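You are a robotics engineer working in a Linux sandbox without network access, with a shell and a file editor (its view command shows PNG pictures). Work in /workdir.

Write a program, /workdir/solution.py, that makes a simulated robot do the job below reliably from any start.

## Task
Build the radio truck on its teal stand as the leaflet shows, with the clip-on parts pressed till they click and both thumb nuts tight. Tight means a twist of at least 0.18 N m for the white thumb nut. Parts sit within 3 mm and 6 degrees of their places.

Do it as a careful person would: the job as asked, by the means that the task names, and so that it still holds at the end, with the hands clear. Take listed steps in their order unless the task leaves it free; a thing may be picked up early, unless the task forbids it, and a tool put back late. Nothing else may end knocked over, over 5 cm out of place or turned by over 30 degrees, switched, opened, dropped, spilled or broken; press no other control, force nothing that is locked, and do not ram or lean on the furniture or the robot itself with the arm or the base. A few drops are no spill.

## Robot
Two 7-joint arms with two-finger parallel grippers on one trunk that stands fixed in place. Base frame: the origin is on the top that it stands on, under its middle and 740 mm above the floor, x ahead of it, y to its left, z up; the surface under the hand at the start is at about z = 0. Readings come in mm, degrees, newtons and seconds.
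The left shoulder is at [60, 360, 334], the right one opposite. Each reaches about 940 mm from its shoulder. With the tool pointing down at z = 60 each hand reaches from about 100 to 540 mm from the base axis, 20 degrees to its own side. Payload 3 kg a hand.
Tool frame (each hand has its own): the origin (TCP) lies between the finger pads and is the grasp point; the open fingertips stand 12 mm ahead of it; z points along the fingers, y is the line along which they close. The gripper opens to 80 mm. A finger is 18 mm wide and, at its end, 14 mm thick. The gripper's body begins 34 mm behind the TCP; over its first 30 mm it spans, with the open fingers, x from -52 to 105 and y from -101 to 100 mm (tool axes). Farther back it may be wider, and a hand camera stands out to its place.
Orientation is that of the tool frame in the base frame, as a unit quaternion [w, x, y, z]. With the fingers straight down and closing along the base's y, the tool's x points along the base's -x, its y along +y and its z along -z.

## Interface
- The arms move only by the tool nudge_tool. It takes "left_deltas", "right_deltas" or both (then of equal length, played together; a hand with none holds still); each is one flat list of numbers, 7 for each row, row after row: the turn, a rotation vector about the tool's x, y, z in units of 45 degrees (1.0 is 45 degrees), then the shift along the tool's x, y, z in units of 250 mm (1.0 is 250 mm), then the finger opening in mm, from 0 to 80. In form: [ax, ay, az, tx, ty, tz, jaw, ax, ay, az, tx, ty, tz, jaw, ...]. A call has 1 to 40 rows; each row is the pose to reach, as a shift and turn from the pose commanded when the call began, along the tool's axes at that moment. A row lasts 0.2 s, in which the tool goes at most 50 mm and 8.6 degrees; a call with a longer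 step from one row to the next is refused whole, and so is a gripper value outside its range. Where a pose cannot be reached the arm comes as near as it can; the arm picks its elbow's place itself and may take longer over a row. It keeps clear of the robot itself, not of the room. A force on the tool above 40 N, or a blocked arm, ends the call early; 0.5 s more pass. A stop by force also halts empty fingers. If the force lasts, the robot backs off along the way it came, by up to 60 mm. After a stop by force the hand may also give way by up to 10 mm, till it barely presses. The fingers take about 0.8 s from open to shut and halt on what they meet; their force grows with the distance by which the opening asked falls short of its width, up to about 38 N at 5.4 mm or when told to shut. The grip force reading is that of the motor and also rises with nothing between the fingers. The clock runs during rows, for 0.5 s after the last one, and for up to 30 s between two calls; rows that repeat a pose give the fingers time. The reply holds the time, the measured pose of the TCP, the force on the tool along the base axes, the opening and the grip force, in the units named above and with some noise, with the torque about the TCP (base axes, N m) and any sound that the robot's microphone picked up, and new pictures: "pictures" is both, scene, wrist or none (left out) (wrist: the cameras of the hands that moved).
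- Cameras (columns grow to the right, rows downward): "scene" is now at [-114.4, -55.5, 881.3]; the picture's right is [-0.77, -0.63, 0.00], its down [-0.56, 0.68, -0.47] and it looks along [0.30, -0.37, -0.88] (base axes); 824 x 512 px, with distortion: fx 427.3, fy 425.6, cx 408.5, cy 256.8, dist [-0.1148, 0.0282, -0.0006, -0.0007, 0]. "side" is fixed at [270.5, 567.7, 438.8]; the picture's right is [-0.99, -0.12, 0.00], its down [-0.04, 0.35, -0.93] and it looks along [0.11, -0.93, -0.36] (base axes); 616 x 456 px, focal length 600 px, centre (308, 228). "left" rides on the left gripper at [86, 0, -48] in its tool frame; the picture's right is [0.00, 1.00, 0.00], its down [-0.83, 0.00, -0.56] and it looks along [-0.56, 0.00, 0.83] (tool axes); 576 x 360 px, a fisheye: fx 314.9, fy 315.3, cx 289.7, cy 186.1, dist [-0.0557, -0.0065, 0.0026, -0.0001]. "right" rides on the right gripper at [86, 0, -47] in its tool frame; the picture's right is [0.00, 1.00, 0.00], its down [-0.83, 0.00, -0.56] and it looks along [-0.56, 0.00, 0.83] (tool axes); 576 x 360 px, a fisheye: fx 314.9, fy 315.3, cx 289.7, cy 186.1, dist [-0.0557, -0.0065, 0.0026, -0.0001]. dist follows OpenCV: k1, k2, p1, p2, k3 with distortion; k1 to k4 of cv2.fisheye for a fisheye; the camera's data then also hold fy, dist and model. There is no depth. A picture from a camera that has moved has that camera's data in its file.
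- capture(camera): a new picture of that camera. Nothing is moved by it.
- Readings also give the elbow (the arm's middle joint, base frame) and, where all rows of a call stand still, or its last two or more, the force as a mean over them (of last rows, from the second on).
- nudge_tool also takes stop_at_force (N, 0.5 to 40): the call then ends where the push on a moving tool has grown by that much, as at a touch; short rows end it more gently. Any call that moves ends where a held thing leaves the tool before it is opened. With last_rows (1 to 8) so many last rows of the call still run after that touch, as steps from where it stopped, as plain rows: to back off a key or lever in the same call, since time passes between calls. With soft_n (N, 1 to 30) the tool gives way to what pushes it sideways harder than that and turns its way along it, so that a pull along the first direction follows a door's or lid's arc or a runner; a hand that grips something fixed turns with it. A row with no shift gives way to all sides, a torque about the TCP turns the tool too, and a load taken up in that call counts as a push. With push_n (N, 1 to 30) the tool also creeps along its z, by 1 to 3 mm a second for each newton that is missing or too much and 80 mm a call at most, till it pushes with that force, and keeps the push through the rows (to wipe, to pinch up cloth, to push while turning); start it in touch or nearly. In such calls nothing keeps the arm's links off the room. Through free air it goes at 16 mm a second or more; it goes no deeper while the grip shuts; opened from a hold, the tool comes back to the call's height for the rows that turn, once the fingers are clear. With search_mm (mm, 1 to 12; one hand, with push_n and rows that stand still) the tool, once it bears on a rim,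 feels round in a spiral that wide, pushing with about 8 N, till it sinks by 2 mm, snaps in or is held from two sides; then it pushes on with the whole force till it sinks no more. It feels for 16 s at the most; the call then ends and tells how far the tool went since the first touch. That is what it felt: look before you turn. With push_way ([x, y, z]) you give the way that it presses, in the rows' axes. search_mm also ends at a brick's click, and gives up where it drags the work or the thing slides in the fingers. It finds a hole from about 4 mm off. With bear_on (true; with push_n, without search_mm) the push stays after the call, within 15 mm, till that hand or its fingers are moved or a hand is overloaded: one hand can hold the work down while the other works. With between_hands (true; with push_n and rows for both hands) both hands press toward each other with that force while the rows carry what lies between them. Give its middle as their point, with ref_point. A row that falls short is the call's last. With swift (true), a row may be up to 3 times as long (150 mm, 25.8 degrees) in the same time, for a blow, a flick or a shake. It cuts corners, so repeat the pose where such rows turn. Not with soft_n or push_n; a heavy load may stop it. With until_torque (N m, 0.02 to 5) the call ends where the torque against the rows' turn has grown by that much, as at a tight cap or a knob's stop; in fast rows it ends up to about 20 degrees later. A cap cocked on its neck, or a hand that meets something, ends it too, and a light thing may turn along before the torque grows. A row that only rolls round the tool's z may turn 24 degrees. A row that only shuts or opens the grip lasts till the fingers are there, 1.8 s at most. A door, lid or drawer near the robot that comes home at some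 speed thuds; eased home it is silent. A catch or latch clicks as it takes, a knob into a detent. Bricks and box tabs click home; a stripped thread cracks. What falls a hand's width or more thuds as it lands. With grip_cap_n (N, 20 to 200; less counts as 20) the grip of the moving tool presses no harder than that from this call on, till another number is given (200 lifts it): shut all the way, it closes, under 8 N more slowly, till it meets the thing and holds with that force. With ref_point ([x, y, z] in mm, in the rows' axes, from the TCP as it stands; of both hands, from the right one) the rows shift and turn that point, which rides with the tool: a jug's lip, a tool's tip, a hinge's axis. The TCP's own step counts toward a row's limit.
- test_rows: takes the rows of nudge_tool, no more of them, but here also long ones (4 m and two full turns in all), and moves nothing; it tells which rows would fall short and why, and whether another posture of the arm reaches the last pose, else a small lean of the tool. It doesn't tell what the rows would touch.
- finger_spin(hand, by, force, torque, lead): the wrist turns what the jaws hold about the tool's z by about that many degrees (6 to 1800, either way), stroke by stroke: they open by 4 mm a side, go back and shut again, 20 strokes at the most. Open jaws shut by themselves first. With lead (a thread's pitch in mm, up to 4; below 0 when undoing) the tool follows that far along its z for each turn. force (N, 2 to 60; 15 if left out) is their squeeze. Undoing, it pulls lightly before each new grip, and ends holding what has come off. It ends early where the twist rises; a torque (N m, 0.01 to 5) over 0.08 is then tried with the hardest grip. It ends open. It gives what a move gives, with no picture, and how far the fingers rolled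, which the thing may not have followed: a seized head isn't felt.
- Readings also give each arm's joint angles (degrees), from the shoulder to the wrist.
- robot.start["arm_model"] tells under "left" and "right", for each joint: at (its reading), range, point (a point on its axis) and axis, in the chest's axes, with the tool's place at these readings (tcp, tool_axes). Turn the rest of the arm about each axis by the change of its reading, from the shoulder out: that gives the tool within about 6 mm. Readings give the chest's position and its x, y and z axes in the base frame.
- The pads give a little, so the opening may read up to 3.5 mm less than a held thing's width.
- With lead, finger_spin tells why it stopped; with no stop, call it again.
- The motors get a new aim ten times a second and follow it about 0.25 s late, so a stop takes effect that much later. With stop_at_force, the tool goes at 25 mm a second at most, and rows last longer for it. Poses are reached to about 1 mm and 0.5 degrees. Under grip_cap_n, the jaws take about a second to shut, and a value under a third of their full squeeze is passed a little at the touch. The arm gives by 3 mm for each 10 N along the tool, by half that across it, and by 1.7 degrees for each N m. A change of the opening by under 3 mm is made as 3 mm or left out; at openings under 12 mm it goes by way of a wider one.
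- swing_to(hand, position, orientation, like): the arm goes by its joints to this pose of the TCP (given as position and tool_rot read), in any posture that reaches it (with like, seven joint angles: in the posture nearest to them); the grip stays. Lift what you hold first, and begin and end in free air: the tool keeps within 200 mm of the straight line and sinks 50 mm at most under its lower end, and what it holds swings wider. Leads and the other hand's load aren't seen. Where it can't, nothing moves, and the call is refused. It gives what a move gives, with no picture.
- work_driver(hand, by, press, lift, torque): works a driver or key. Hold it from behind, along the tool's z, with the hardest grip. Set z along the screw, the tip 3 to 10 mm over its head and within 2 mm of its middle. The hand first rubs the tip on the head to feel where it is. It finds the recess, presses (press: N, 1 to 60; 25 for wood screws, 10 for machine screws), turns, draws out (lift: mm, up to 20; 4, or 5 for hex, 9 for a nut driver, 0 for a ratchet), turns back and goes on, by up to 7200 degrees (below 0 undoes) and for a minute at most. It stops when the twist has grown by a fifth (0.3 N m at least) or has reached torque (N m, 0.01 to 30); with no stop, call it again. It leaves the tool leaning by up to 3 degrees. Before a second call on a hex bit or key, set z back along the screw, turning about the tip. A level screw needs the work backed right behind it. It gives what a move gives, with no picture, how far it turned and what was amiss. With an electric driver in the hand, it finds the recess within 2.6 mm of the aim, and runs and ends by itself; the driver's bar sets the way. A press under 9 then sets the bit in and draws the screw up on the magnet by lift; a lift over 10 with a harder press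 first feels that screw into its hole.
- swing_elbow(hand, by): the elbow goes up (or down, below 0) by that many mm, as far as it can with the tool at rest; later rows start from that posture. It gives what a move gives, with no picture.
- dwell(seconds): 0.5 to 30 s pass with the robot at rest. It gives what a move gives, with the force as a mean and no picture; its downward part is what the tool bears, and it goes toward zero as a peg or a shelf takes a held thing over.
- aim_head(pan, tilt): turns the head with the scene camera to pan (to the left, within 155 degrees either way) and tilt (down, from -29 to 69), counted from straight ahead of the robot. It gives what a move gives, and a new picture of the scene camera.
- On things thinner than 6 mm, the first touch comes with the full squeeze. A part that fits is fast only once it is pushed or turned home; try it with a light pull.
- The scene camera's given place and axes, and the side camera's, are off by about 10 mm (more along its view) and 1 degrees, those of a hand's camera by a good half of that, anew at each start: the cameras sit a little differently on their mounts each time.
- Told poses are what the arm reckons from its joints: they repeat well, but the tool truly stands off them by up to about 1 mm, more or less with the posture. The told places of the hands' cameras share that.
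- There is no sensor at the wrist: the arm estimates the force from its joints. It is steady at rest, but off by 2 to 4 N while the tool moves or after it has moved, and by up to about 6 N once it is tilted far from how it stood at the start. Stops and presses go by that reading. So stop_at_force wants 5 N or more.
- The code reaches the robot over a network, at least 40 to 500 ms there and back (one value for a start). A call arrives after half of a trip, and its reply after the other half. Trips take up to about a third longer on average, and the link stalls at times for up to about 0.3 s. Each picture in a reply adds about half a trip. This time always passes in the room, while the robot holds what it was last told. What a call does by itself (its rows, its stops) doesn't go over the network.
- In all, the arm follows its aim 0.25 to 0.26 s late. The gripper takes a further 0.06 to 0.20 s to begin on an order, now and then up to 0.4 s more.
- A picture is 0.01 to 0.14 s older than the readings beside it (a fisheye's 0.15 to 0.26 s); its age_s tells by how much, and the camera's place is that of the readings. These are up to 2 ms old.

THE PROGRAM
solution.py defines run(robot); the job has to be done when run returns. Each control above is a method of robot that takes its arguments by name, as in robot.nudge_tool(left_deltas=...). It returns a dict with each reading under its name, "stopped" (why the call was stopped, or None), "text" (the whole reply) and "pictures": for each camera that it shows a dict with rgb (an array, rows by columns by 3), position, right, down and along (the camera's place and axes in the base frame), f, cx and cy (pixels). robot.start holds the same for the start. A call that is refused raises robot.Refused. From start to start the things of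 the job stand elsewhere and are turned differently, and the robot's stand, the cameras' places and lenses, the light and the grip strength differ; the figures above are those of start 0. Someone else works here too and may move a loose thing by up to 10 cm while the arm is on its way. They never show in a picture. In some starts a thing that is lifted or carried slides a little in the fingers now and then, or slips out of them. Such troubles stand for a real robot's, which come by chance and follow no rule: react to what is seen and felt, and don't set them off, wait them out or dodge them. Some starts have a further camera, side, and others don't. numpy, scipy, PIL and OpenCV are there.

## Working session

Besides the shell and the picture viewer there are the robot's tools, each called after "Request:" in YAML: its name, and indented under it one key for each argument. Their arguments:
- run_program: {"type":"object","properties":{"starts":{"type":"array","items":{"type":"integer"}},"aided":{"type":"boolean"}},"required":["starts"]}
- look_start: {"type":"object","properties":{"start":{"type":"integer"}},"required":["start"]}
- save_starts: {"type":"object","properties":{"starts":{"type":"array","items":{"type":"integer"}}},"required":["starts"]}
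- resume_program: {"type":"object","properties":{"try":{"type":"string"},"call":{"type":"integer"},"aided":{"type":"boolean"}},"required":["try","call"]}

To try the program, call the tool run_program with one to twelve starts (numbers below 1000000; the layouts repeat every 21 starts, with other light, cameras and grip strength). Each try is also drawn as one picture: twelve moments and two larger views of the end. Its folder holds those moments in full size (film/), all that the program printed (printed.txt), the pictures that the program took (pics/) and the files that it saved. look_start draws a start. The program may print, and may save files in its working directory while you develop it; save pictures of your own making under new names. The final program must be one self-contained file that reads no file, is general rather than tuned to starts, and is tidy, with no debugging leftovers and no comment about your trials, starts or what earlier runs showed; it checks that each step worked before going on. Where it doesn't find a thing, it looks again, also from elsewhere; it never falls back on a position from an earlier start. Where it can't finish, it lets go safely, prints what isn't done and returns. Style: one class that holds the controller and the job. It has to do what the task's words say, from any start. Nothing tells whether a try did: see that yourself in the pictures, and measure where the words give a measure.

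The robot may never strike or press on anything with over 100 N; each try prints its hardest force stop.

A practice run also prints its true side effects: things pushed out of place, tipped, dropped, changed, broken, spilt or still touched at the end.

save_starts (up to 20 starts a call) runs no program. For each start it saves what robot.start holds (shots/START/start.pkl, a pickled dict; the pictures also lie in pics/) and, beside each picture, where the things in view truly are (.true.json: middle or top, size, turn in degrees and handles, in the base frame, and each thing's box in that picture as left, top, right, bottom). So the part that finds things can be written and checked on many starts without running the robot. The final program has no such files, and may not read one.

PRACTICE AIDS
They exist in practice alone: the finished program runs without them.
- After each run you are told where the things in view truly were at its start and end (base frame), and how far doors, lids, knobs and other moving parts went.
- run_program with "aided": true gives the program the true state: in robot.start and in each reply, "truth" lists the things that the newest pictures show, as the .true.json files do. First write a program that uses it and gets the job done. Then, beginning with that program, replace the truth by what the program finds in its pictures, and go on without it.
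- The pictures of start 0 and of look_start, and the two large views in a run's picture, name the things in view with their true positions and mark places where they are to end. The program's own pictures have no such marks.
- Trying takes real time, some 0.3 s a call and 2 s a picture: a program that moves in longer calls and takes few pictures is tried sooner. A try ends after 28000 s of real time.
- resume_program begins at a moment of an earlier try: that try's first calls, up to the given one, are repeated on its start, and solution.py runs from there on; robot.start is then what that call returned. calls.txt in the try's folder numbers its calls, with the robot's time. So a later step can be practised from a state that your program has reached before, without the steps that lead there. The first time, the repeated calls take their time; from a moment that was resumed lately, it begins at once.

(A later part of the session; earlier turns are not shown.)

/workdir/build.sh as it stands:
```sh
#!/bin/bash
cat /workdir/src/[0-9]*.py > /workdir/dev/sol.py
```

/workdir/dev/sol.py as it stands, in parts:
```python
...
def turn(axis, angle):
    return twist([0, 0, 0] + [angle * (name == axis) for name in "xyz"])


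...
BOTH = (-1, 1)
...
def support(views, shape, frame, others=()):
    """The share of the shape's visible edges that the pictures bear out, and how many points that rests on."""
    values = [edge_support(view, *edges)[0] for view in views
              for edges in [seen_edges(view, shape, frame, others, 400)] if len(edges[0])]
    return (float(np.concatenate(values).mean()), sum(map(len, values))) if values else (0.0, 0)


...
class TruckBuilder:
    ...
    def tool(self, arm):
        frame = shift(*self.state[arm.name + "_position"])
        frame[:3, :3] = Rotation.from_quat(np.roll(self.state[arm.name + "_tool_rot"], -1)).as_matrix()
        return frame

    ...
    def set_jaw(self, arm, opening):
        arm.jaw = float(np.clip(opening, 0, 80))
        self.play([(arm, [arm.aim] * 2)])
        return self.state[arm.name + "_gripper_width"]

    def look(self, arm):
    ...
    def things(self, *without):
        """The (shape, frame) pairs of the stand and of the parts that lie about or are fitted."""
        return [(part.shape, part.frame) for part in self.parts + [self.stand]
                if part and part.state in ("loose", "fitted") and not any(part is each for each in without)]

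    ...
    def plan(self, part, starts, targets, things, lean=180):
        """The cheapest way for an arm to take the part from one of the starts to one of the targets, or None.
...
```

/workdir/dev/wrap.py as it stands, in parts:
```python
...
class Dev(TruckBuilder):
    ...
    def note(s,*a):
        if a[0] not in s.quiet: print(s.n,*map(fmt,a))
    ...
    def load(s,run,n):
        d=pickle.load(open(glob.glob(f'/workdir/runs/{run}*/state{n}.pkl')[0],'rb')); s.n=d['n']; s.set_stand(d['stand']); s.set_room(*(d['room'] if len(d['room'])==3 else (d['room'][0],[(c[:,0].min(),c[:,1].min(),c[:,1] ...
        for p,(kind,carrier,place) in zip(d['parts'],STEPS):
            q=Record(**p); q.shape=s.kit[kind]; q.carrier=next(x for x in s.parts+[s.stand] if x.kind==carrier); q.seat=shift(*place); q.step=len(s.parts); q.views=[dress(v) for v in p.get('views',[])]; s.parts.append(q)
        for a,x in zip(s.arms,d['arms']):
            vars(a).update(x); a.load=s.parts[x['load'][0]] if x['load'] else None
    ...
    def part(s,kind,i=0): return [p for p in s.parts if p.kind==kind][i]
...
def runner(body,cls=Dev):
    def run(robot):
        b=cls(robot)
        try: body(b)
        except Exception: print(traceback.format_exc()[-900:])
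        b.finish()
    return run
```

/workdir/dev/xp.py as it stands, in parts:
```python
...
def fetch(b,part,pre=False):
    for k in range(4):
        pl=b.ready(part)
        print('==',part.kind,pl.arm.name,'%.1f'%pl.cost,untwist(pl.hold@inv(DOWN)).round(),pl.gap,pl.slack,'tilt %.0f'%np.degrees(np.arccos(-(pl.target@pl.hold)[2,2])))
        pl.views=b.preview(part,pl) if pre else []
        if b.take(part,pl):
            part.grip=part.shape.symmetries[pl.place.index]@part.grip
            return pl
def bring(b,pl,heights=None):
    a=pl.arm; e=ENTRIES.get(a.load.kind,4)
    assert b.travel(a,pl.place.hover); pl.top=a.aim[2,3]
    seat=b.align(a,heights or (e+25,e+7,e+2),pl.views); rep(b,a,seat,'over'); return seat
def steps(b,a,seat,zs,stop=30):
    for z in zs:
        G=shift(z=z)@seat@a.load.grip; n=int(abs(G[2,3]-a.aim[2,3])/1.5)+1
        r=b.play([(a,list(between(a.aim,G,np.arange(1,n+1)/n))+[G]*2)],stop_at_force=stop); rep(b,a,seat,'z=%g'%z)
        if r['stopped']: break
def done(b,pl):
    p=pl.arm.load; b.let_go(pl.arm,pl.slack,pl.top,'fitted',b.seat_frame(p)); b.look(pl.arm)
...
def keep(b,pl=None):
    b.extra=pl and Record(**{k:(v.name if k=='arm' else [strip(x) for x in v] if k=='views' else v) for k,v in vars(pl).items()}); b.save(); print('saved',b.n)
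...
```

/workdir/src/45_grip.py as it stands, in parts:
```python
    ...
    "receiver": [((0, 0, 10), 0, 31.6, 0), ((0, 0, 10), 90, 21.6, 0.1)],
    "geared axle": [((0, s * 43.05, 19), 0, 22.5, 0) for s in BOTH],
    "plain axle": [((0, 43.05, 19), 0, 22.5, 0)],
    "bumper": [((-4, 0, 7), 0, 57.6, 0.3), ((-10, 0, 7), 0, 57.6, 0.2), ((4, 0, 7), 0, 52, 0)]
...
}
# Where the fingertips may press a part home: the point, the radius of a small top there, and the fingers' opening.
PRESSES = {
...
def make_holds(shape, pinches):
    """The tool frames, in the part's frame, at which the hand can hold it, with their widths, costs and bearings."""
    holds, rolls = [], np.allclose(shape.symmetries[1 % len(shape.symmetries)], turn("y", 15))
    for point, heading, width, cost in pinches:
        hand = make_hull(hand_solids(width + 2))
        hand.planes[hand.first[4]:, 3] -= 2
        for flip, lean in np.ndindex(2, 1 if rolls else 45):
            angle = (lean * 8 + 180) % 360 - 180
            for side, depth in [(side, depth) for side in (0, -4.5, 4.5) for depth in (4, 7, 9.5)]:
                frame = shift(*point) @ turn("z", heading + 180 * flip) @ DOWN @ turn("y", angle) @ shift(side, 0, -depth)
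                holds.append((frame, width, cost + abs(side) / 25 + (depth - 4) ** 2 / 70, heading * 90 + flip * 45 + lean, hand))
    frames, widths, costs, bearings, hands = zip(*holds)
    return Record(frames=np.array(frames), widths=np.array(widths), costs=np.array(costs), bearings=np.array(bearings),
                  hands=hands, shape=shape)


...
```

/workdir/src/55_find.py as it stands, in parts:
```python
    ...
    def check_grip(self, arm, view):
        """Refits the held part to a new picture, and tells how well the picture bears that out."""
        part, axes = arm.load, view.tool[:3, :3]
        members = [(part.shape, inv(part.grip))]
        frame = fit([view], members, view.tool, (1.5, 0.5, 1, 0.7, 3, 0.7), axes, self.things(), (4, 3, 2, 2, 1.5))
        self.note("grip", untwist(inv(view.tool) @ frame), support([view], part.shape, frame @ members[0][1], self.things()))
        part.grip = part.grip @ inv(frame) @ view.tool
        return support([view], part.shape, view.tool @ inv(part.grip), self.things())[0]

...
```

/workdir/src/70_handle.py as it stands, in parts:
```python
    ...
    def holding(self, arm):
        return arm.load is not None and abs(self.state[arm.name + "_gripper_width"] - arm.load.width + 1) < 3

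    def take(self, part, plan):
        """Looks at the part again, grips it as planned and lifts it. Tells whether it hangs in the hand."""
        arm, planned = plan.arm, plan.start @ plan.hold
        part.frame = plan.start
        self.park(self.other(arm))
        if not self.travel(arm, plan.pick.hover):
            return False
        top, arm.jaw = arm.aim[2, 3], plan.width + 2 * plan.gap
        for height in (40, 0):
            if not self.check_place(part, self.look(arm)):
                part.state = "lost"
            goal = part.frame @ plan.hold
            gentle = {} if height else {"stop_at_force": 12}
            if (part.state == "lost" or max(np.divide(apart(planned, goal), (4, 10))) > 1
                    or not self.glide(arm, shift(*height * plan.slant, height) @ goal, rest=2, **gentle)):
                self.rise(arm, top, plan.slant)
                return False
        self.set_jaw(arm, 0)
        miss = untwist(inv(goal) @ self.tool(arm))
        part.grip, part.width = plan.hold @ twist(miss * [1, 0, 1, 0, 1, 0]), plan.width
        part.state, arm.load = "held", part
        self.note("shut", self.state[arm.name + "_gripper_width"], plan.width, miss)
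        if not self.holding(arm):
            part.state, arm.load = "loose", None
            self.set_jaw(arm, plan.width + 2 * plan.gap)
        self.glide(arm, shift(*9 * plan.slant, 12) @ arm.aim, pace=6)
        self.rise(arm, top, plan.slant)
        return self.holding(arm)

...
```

View /workdir/m1.png

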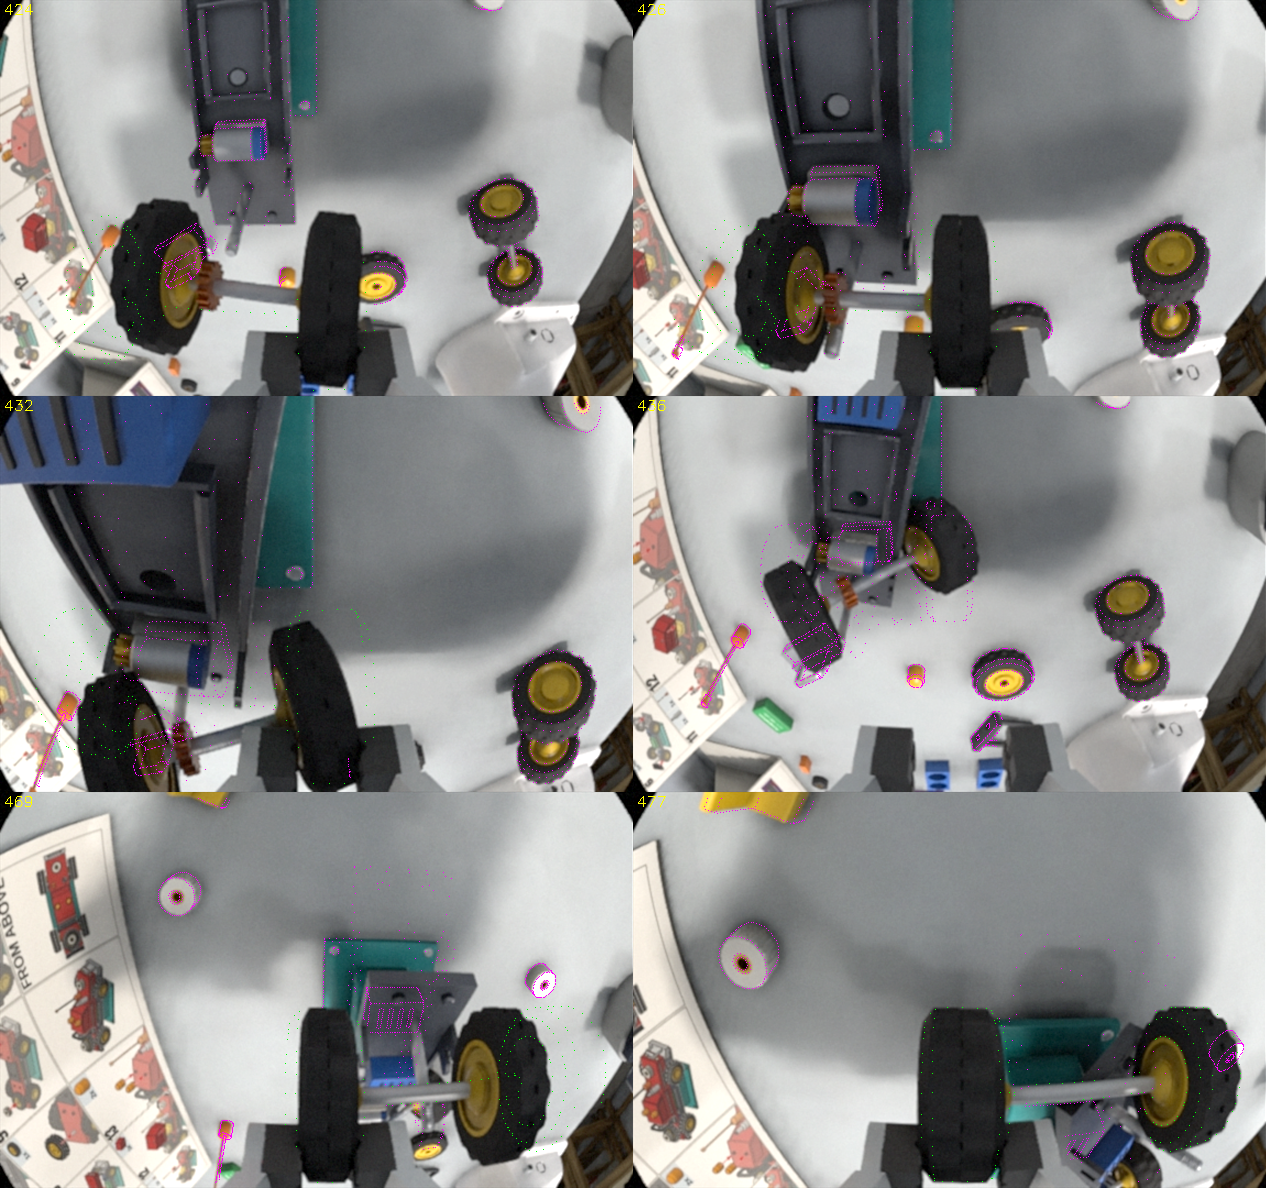

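```bash
cd /workdir
python3 - <<'E'
p='src/45_grip.py'; s=open(p).read()
s=s.replace('''    "geared axle": [((0, s * 43.05, 19), 0, 22.5, 0) for s in BOTH],
    "plain axle": [((0, 43.05, 19), 0, 22.5, 0)],''','''    "geared axle": [((0, s * 43, 0), 90, 55.2, 0) for s in BOTH],
    "plain axle": [((0, 43, 0), 90, 55.2, 0)],''')
s=s.replace('''    holds, rolls = [], np.allclose(shape.symmetries[1 % len(shape.symmetries)], turn("y", 15))
''','''    holds = []
''').replace("np.ndindex(2, 1 if rolls else 45)","np.ndindex(2, 45)")
open(p,'w').write(s)
E
./build.sh; cat > solution.py <<'E'
import sys; sys.path.insert(0,'/workdir/dev')
from xp import *
def body(b):
    b.load('033',392); b.n=412; b.quiet=('place','carrier'); b.parts[2].state='lost'
    for a in b.arms: a.aim=b.tool(a)
    b.holding=lambda a: a.load is not None and b.state[a.name+'_gripper_width']>a.load.width-12
    for p in b.parts[4:5]:
        pl=fetch(b,p); a=pl.arm; seat=bring(b,pl,(30,14)); keep(b,pl)
        steps(b,a,seat,(9,7,5,3),6); b.look(a); done(b,pl); keep(b)
run=runner(body)
E
```

```text
(no output)
```

Request:
resume_program:
  try: "034_start1"
  call: 412

```text
start 1: the program ran to its end; ended at 906 s after 37 calls; force stops 0; side effects: none; picture: runs/036_start1/film.png
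truly, at the start (base frame, mm): truck chassis middle [195.0, -251.0, 33.0], turned 110.0 degrees; truck battery middle [469.0, 296.0, 9.0], turned -65.0 degrees; plain axle middle [124.0, 156.0, 27.0], turned -150.0 degrees; geared axle middle [359.0, 279.0, 27.0], turned -130.0 degrees; truck body middle [342.0, -358.0, 18.0], turned 83.0 degrees; spare wheel middle [403.0, 153.0, 9.0], turned -148.0 degrees; truck motor middle [425.0, 62.0, 10.0], turned 23.0 degrees; radio receiver middle [214.0, 17.0, 8.0], turned 114.0 degrees; truck bumper middle [328.0, -166.0, 7.0], turned -1.0 degrees; bull bar middle [434.0, -66.0, 13.0], turned -112.0 degrees; white thumb nut middle [402.0, -2.0, 7.0], turned 54.0 degrees; white thumb nut middle [182.0, -33.0, 7.0], turned -31.0 degrees; truck seat middle [243.0, -70.0, 17.0], turned -95.0 degrees; roll bar middle [219.0, 302.0, 6.0], turned 157.0 degrees; truck aerial middle [469.0, 158.0, 46.0], turned -107.0 degrees; exhaust stack middle [295.0, 126.0, 7.0], turned 124.0 degrees
truly, at the end (base frame, mm): truck chassis middle [325.0, 0.0, 67.0], turned -89.0 degrees; truck battery middle [479.0, 276.0, 9.0], turned -63.0 degrees; plain axle middle [124.0, 156.0, 27.0], turned -150.0 degrees; geared axle middle [357.0, 281.0, 27.0], turned -128.0 degrees; truck body middle [342.0, -358.0, 18.0], turned 83.0 degrees; spare wheel middle [234.0, 202.0, 9.0], turned 91.0 degrees; truck motor middle [327.0, 58.0, 52.0], turned -89.0 degrees; radio receiver middle [326.0, -37.0, 50.0], turned -90.0 degrees; truck bumper middle [385.0, -202.0, 7.0], turned -120.0 degrees; bull bar middle [399.0, 173.0, 20.0], turned 120.0 degrees; white thumb nut middle [458.0, -97.0, 7.0], turned 43.0 degrees; white thumb nut middle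 [182.0, -33.0, 7.0], turned -31.0 degrees; truck seat middle [432.0, -173.0, 17.0], turned 150.0 degrees; roll bar middle [219.0, 302.0, 6.0], turned 157.0 degrees; truck aerial middle [469.0, 158.0, 46.0], turned -107.0 degrees; exhaust stack middle [401.0, -427.0, 7.0], turned 0.0 degrees
== geared axle right 0.0 [ 0. 43.  4.  0.  0. 90.] 8.0 4.0 tilt 0
419 shut 37.70 55.20 [-0.1 -0.1 -0.4 -0.1 -0.2 -0.1]
== geared axle right 0.0 [ 0. 43.  4.  0.  0. 90.] 8.0 4.0 tilt 0
428 shut 37.40 55.20 [-0.4 -0.1 -0.6 0.2 0.0 0.2]
== geared axle right 0.0 [ 0. 43.  4.  0.  0. 90.] 8.0 4.0 tilt 0
437 shut 37.40 55.20 [-0.7 0.1 -0.0 0.0 -0.2 -0.0]
== geared axle right 0.0 [ 0. 43.  4.  0.  0. 90.] 8.0 4.0 tilt 0
446 shut 38.00 55.20 [-0.8 0.1 -0.6 0.1 -0.1 0.1]
Traceback (most recent call last):
  File "/workdir/dev/wrap.py", line 57, in run
    try: body(b)
         ~~~~^^^
  File "solution.py", line 8, in body
    pl=fetch(b,p); a=pl.arm; seat=bring(b,pl,(30,14)); keep(b,pl)
                     ^^^^^^
AttributeError: 'NoneType' object has no attribute 'arm'

calls 449 40 s
```

```bash
cd /workdir/dev; N=$(python3 show.py 036 | tr -d '[],' | awk '{print $(NF-3),$(NF-2),$(NF-1),$NF}'); python3 show.py 036 $N -c 2 -z 1.1
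```

```text
(no output)
```

View /workdir/m1.png

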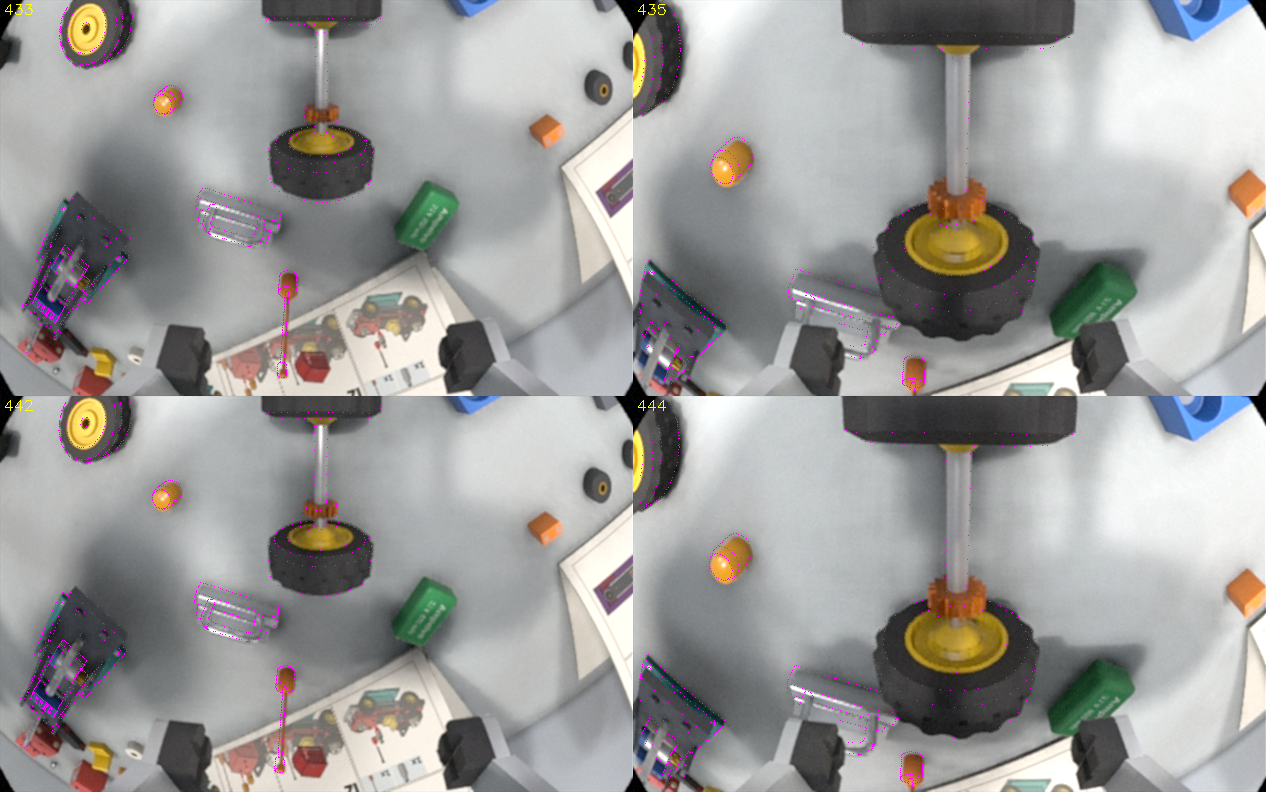

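```bash
cd /workdir; python3 - <<'E'
p='src/45_grip.py'; s=open(p).read()
s=s.replace('''# Where the fingertips may press''','''# Rubber tyres give in the grip, so the fingers close on them by this much only.
SQUEEZES = {"geared axle": 7, "plain axle": 7}
# Where the fingertips may press''')
open(p,'w').write(s)
p='src/70_handle.py'; s=open(p).read()
s=s.replace('''        self.set_jaw(arm, 0)
''','''        squeeze = SQUEEZES.get(part.kind, 0)
        self.set_jaw(arm, plan.width - squeeze if squeeze else 0)
''').replace('''self.note("shut", self.state[arm.name + "_gripper_width"], plan.width, miss)''','''self.note("shut", self.state[arm.name + "_gripper_width"], plan.width, self.state[arm.name + "_grasp_force"], miss)''')
s=s.replace('''        return arm.load is not None and abs(self.state[arm.name + "_gripper_width"] - arm.load.width + 1) < 3''','''        width = arm.load and arm.load.width - SQUEEZES.get(arm.load.kind, 1)
        return bool(width) and abs(self.state[arm.name + "_gripper_width"] - width) < 3''')
open(p,'w').write(s)
p='src/55_find.py'; s=open(p).read()
s=s.replace('''        members = [(part.shape, inv(part.grip))]
''','''        members = [(part.shape, np.diag([1, 1 - SQUEEZES.get(part.kind, 0) / part.width, 1, 1]) @ inv(part.grip))]
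''').replace("return support([view], part.shape, view.tool @ inv(part.grip), self.things())[0]","return support([view], part.shape, frame @ members[0][1], self.things())[0]")
open(p,'w').write(s)
E
./build.sh; cat > solution.py <<'E'
import sys; sys.path.insert(0,'/workdir/dev')
from xp import *
def body(b):
    b.load('033',392); b.n=412; b.quiet=('place','carrier'); b.parts[2].state='lost'
    for a in b.arms: a.aim=b.tool(a)
    for p in b.parts[4:5]:
        pl=fetch(b,p); a=pl.arm; seat=bring(b,pl,(30,14)); keep(b,pl); print(b.state[a.name+'_grasp_force'])
        steps(b,a,seat,(9,7,5,3),6); b.look(a); done(b,pl); keep(b)
        b.set_jaw(a,48); print(b.state[a.name+'_grasp_force'])
run=runner(body)
E
```

```text
(no output)
```

Request:
resume_program:
  try: "034_start1"
  call: 412

```text
start 1: the program ran to its end; ended at 875 s after 24 calls; force stops 0; side effects: none; picture: runs/037_start1/film.png
truly, at the start (base frame, mm): truck chassis middle [195.0, -251.0, 33.0], turned 110.0 degrees; truck battery middle [469.0, 296.0, 9.0], turned -65.0 degrees; plain axle middle [124.0, 156.0, 27.0], turned -150.0 degrees; geared axle middle [359.0, 279.0, 27.0], turned -130.0 degrees; truck body middle [342.0, -358.0, 18.0], turned 83.0 degrees; spare wheel middle [403.0, 153.0, 9.0], turned -148.0 degrees; truck motor middle [425.0, 62.0, 10.0], turned 23.0 degrees; radio receiver middle [214.0, 17.0, 8.0], turned 114.0 degrees; truck bumper middle [328.0, -166.0, 7.0], turned -1.0 degrees; bull bar middle [434.0, -66.0, 13.0], turned -112.0 degrees; white thumb nut middle [402.0, -2.0, 7.0], turned 54.0 degrees; white thumb nut middle [182.0, -33.0, 7.0], turned -31.0 degrees; truck seat middle [243.0, -70.0, 17.0], turned -95.0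 degrees; roll bar middle [219.0, 302.0, 6.0], turned 157.0 degrees; truck aerial middle [469.0, 158.0, 46.0], turned -107.0 degrees; exhaust stack middle [295.0, 126.0, 7.0], turned 124.0 degrees
truly, at the end (base frame, mm): truck chassis middle [325.0, 0.0, 67.0], turned -89.0 degrees; truck battery middle [479.0, 276.0, 9.0], turned -63.0 degrees; plain axle middle [124.0, 156.0, 27.0], turned -150.0 degrees; geared axle middle [325.0, 72.0, 53.0], turned -89.0 degrees; truck body middle [342.0, -358.0, 18.0], turned 83.0 degrees; spare wheel middle [234.0, 202.0, 9.0], turned 91.0 degrees; truck motor middle [327.0, 58.0, 52.0], turned -89.0 degrees; radio receiver middle [325.0, -37.0, 50.0], turned -90.0 degrees; truck bumper middle [385.0, -202.0, 7.0], turned -120.0 degrees; bull bar middle [399.0, 173.0, 20.0], turned 120.0 degrees; white thumb nut middle [458.0, -97.0, 7.0], turned 43.0 degrees; white thumb nut middle [182.0, -33.0, 7.0], turned -31.0 degrees; truck seat middle [432.0, -173.0, 17.0], turned 150.0 degrees; roll bar middle [219.0, 302.0, 6.0], turned 157.0 degrees; truck aerial middle [469.0, 158.0, 46.0], turned -107.0 degrees; exhaust stack middle [401.0, -427.0, 7.0], turned 0.0 degrees
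== geared axle right 0.0 [ 0. 43.  4.  0.  0. 90.] 8.0 4.0 tilt 0
419 shut 48.90 55.20 3.50 [-0.2 0.2 -0.1 -0.0 0.1 0.2]
423 grip [0.5 0.2 -0.3 -0.1 0.8 -0.7] [0.46 177]
425 grip [0.0 0.1 0.2 -0.0 -0.0 -0.1] [0.50 177]
426   over off [-0.6 0.4 14.1 0.1 -0.0 -0.1] F [0.7 -0.1 1.2] w 48.90
saved 426
3.7
427   z=9 off [-0.3 0.4 9.4 0.1 -0.1 -0.1] F [0.7 0.5 1.8] w 48.90
428   z=7 off [-0.3 0.5 7.0 0.1 -0.1 -0.1] F [0.7 0.7 2.2] w 48.90
429   z=5 off [-0.5 0.7 5.0 0.1 -0.1 -0.1] F [0.7 0.1 2.3] w 48.90
430   z=3 off [-0.6 0.7 3.3 0.1 -0.1 -0.1] F [0.8 -0.2 2.1] w 48.90
saved 435
0.0
calls 436 25 s
```

```bash
cd /workdir/dev; N=$(python3 show.py 037 | tr -d '[],' | awk '{print $(NF-3),$(NF-2),$(NF-1),$NF}'); python3 show.py 037 $N -c 2 -z 1.1
```

```text
(no output)
```

View /workdir/m1.png

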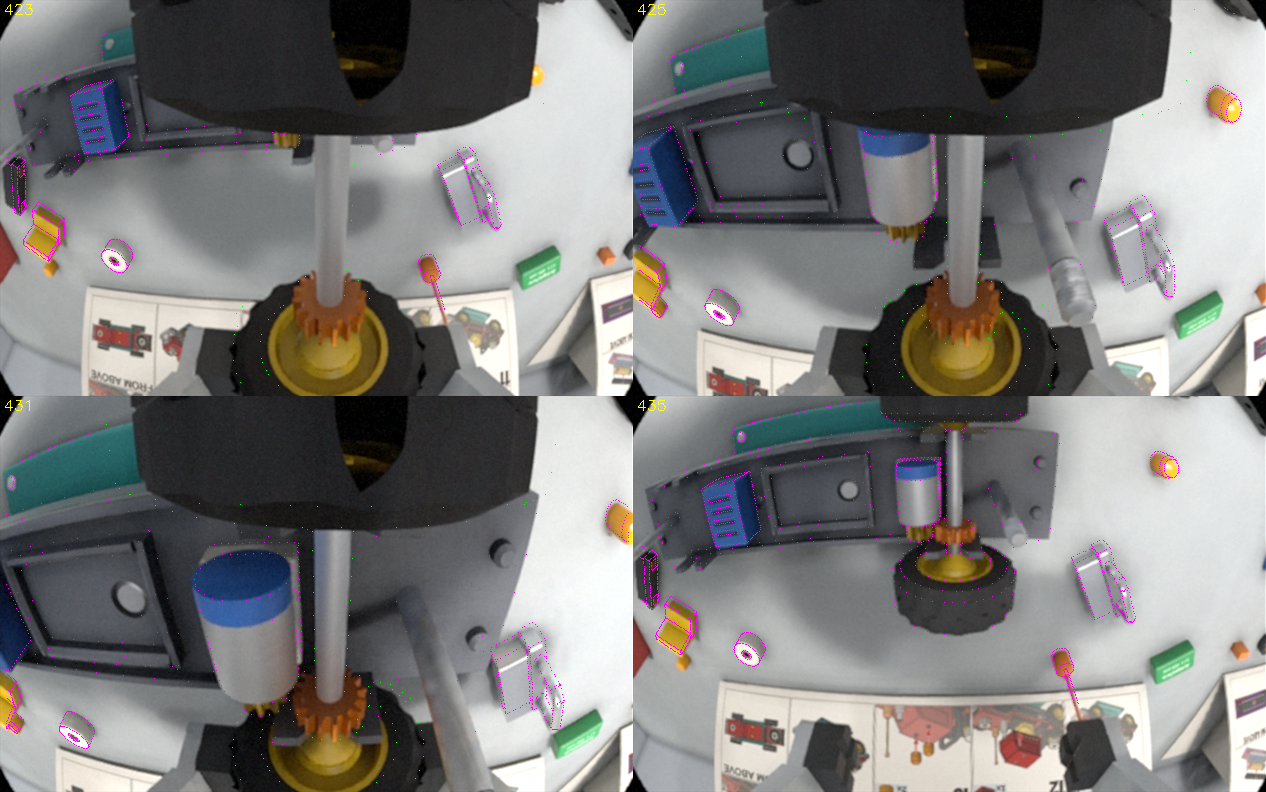

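```bash
cd /workdir; wc -l src/*.py dev/*.py; cat build.sh; cat solution.py
```

```text
   170 src/10_geo.py
   149 src/20_parts.py
   238 src/30_vision.py
   291 src/35_detect.py
   125 src/40_kin.py
   138 src/45_grip.py
   332 src/50_robot.py
    61 src/55_find.py
   169 src/60_plan.py
    64 src/70_handle.py
   107 src/75_seat.py
    36 src/80_job.py
    52 dev/base.py
    41 dev/cam.py
    17 dev/crop.py
    42 dev/data.py
    96 dev/ex.py
    21 dev/fake.py
   127 dev/geo.py
    41 dev/kin.py
    16 dev/lay.py
    19 dev/leaf.py
    19 dev/leaf2.py
    71 dev/models.py
    18 dev/off.py
    22 dev/show.py
  1880 dev/sol.py
    21 dev/sv.py
    26 dev/t_all.py
    17 dev/t_b.py
    19 dev/t_c.py
    10 dev/t_c2.py
     9 dev/t_c3.py
    14 dev/t_d.py
    17 dev/t_e.py
    30 dev/t_fit.py
    10 dev/t_fit2.py
     9 dev/t_fit3.py
     8 dev/t_g.py
    14 dev/t_hand.py
     5 dev/t_j.py
    11 dev/t_kin.py
    22 dev/t_lay.py
     7 dev/t_lay2.py
     8 dev/t_m.py
    14 dev/t_p.py
    24 dev/t_plan.py
    12 dev/t_press.py
     9 dev/t_reach.py
    18 dev/t_s.py
    14 dev/t_stand.py
     7 dev/t_sv.py
    11 dev/t_v.py
    19 dev/t_why.py
    11 dev/t_x.py
    60 dev/wrap.py
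    30 dev/xp.py
  4848 total
#!/bin/bash
cat /workdir/src/[0-9]*.py > /workdir/dev/sol.py
import sys; sys.path.insert(0,'/workdir/dev')
from xp import *
def body(b):
    b.load('033',392); b.n=412; b.quiet=('place','carrier'); b.parts[2].state='lost'
    for a in b.arms: a.aim=b.tool(a)
    for p in b.parts[4:5]:
        pl=fetch(b,p); a=pl.arm; seat=bring(b,pl,(30,14)); keep(b,pl); print(b.state[a.name+'_grasp_force'])
        steps(b,a,seat,(9,7,5,3),6); b.look(a); done(b,pl); keep(b)
        b.set_jaw(a,48); print(b.state[a.name+'_grasp_force'])
run=runner(body)
```

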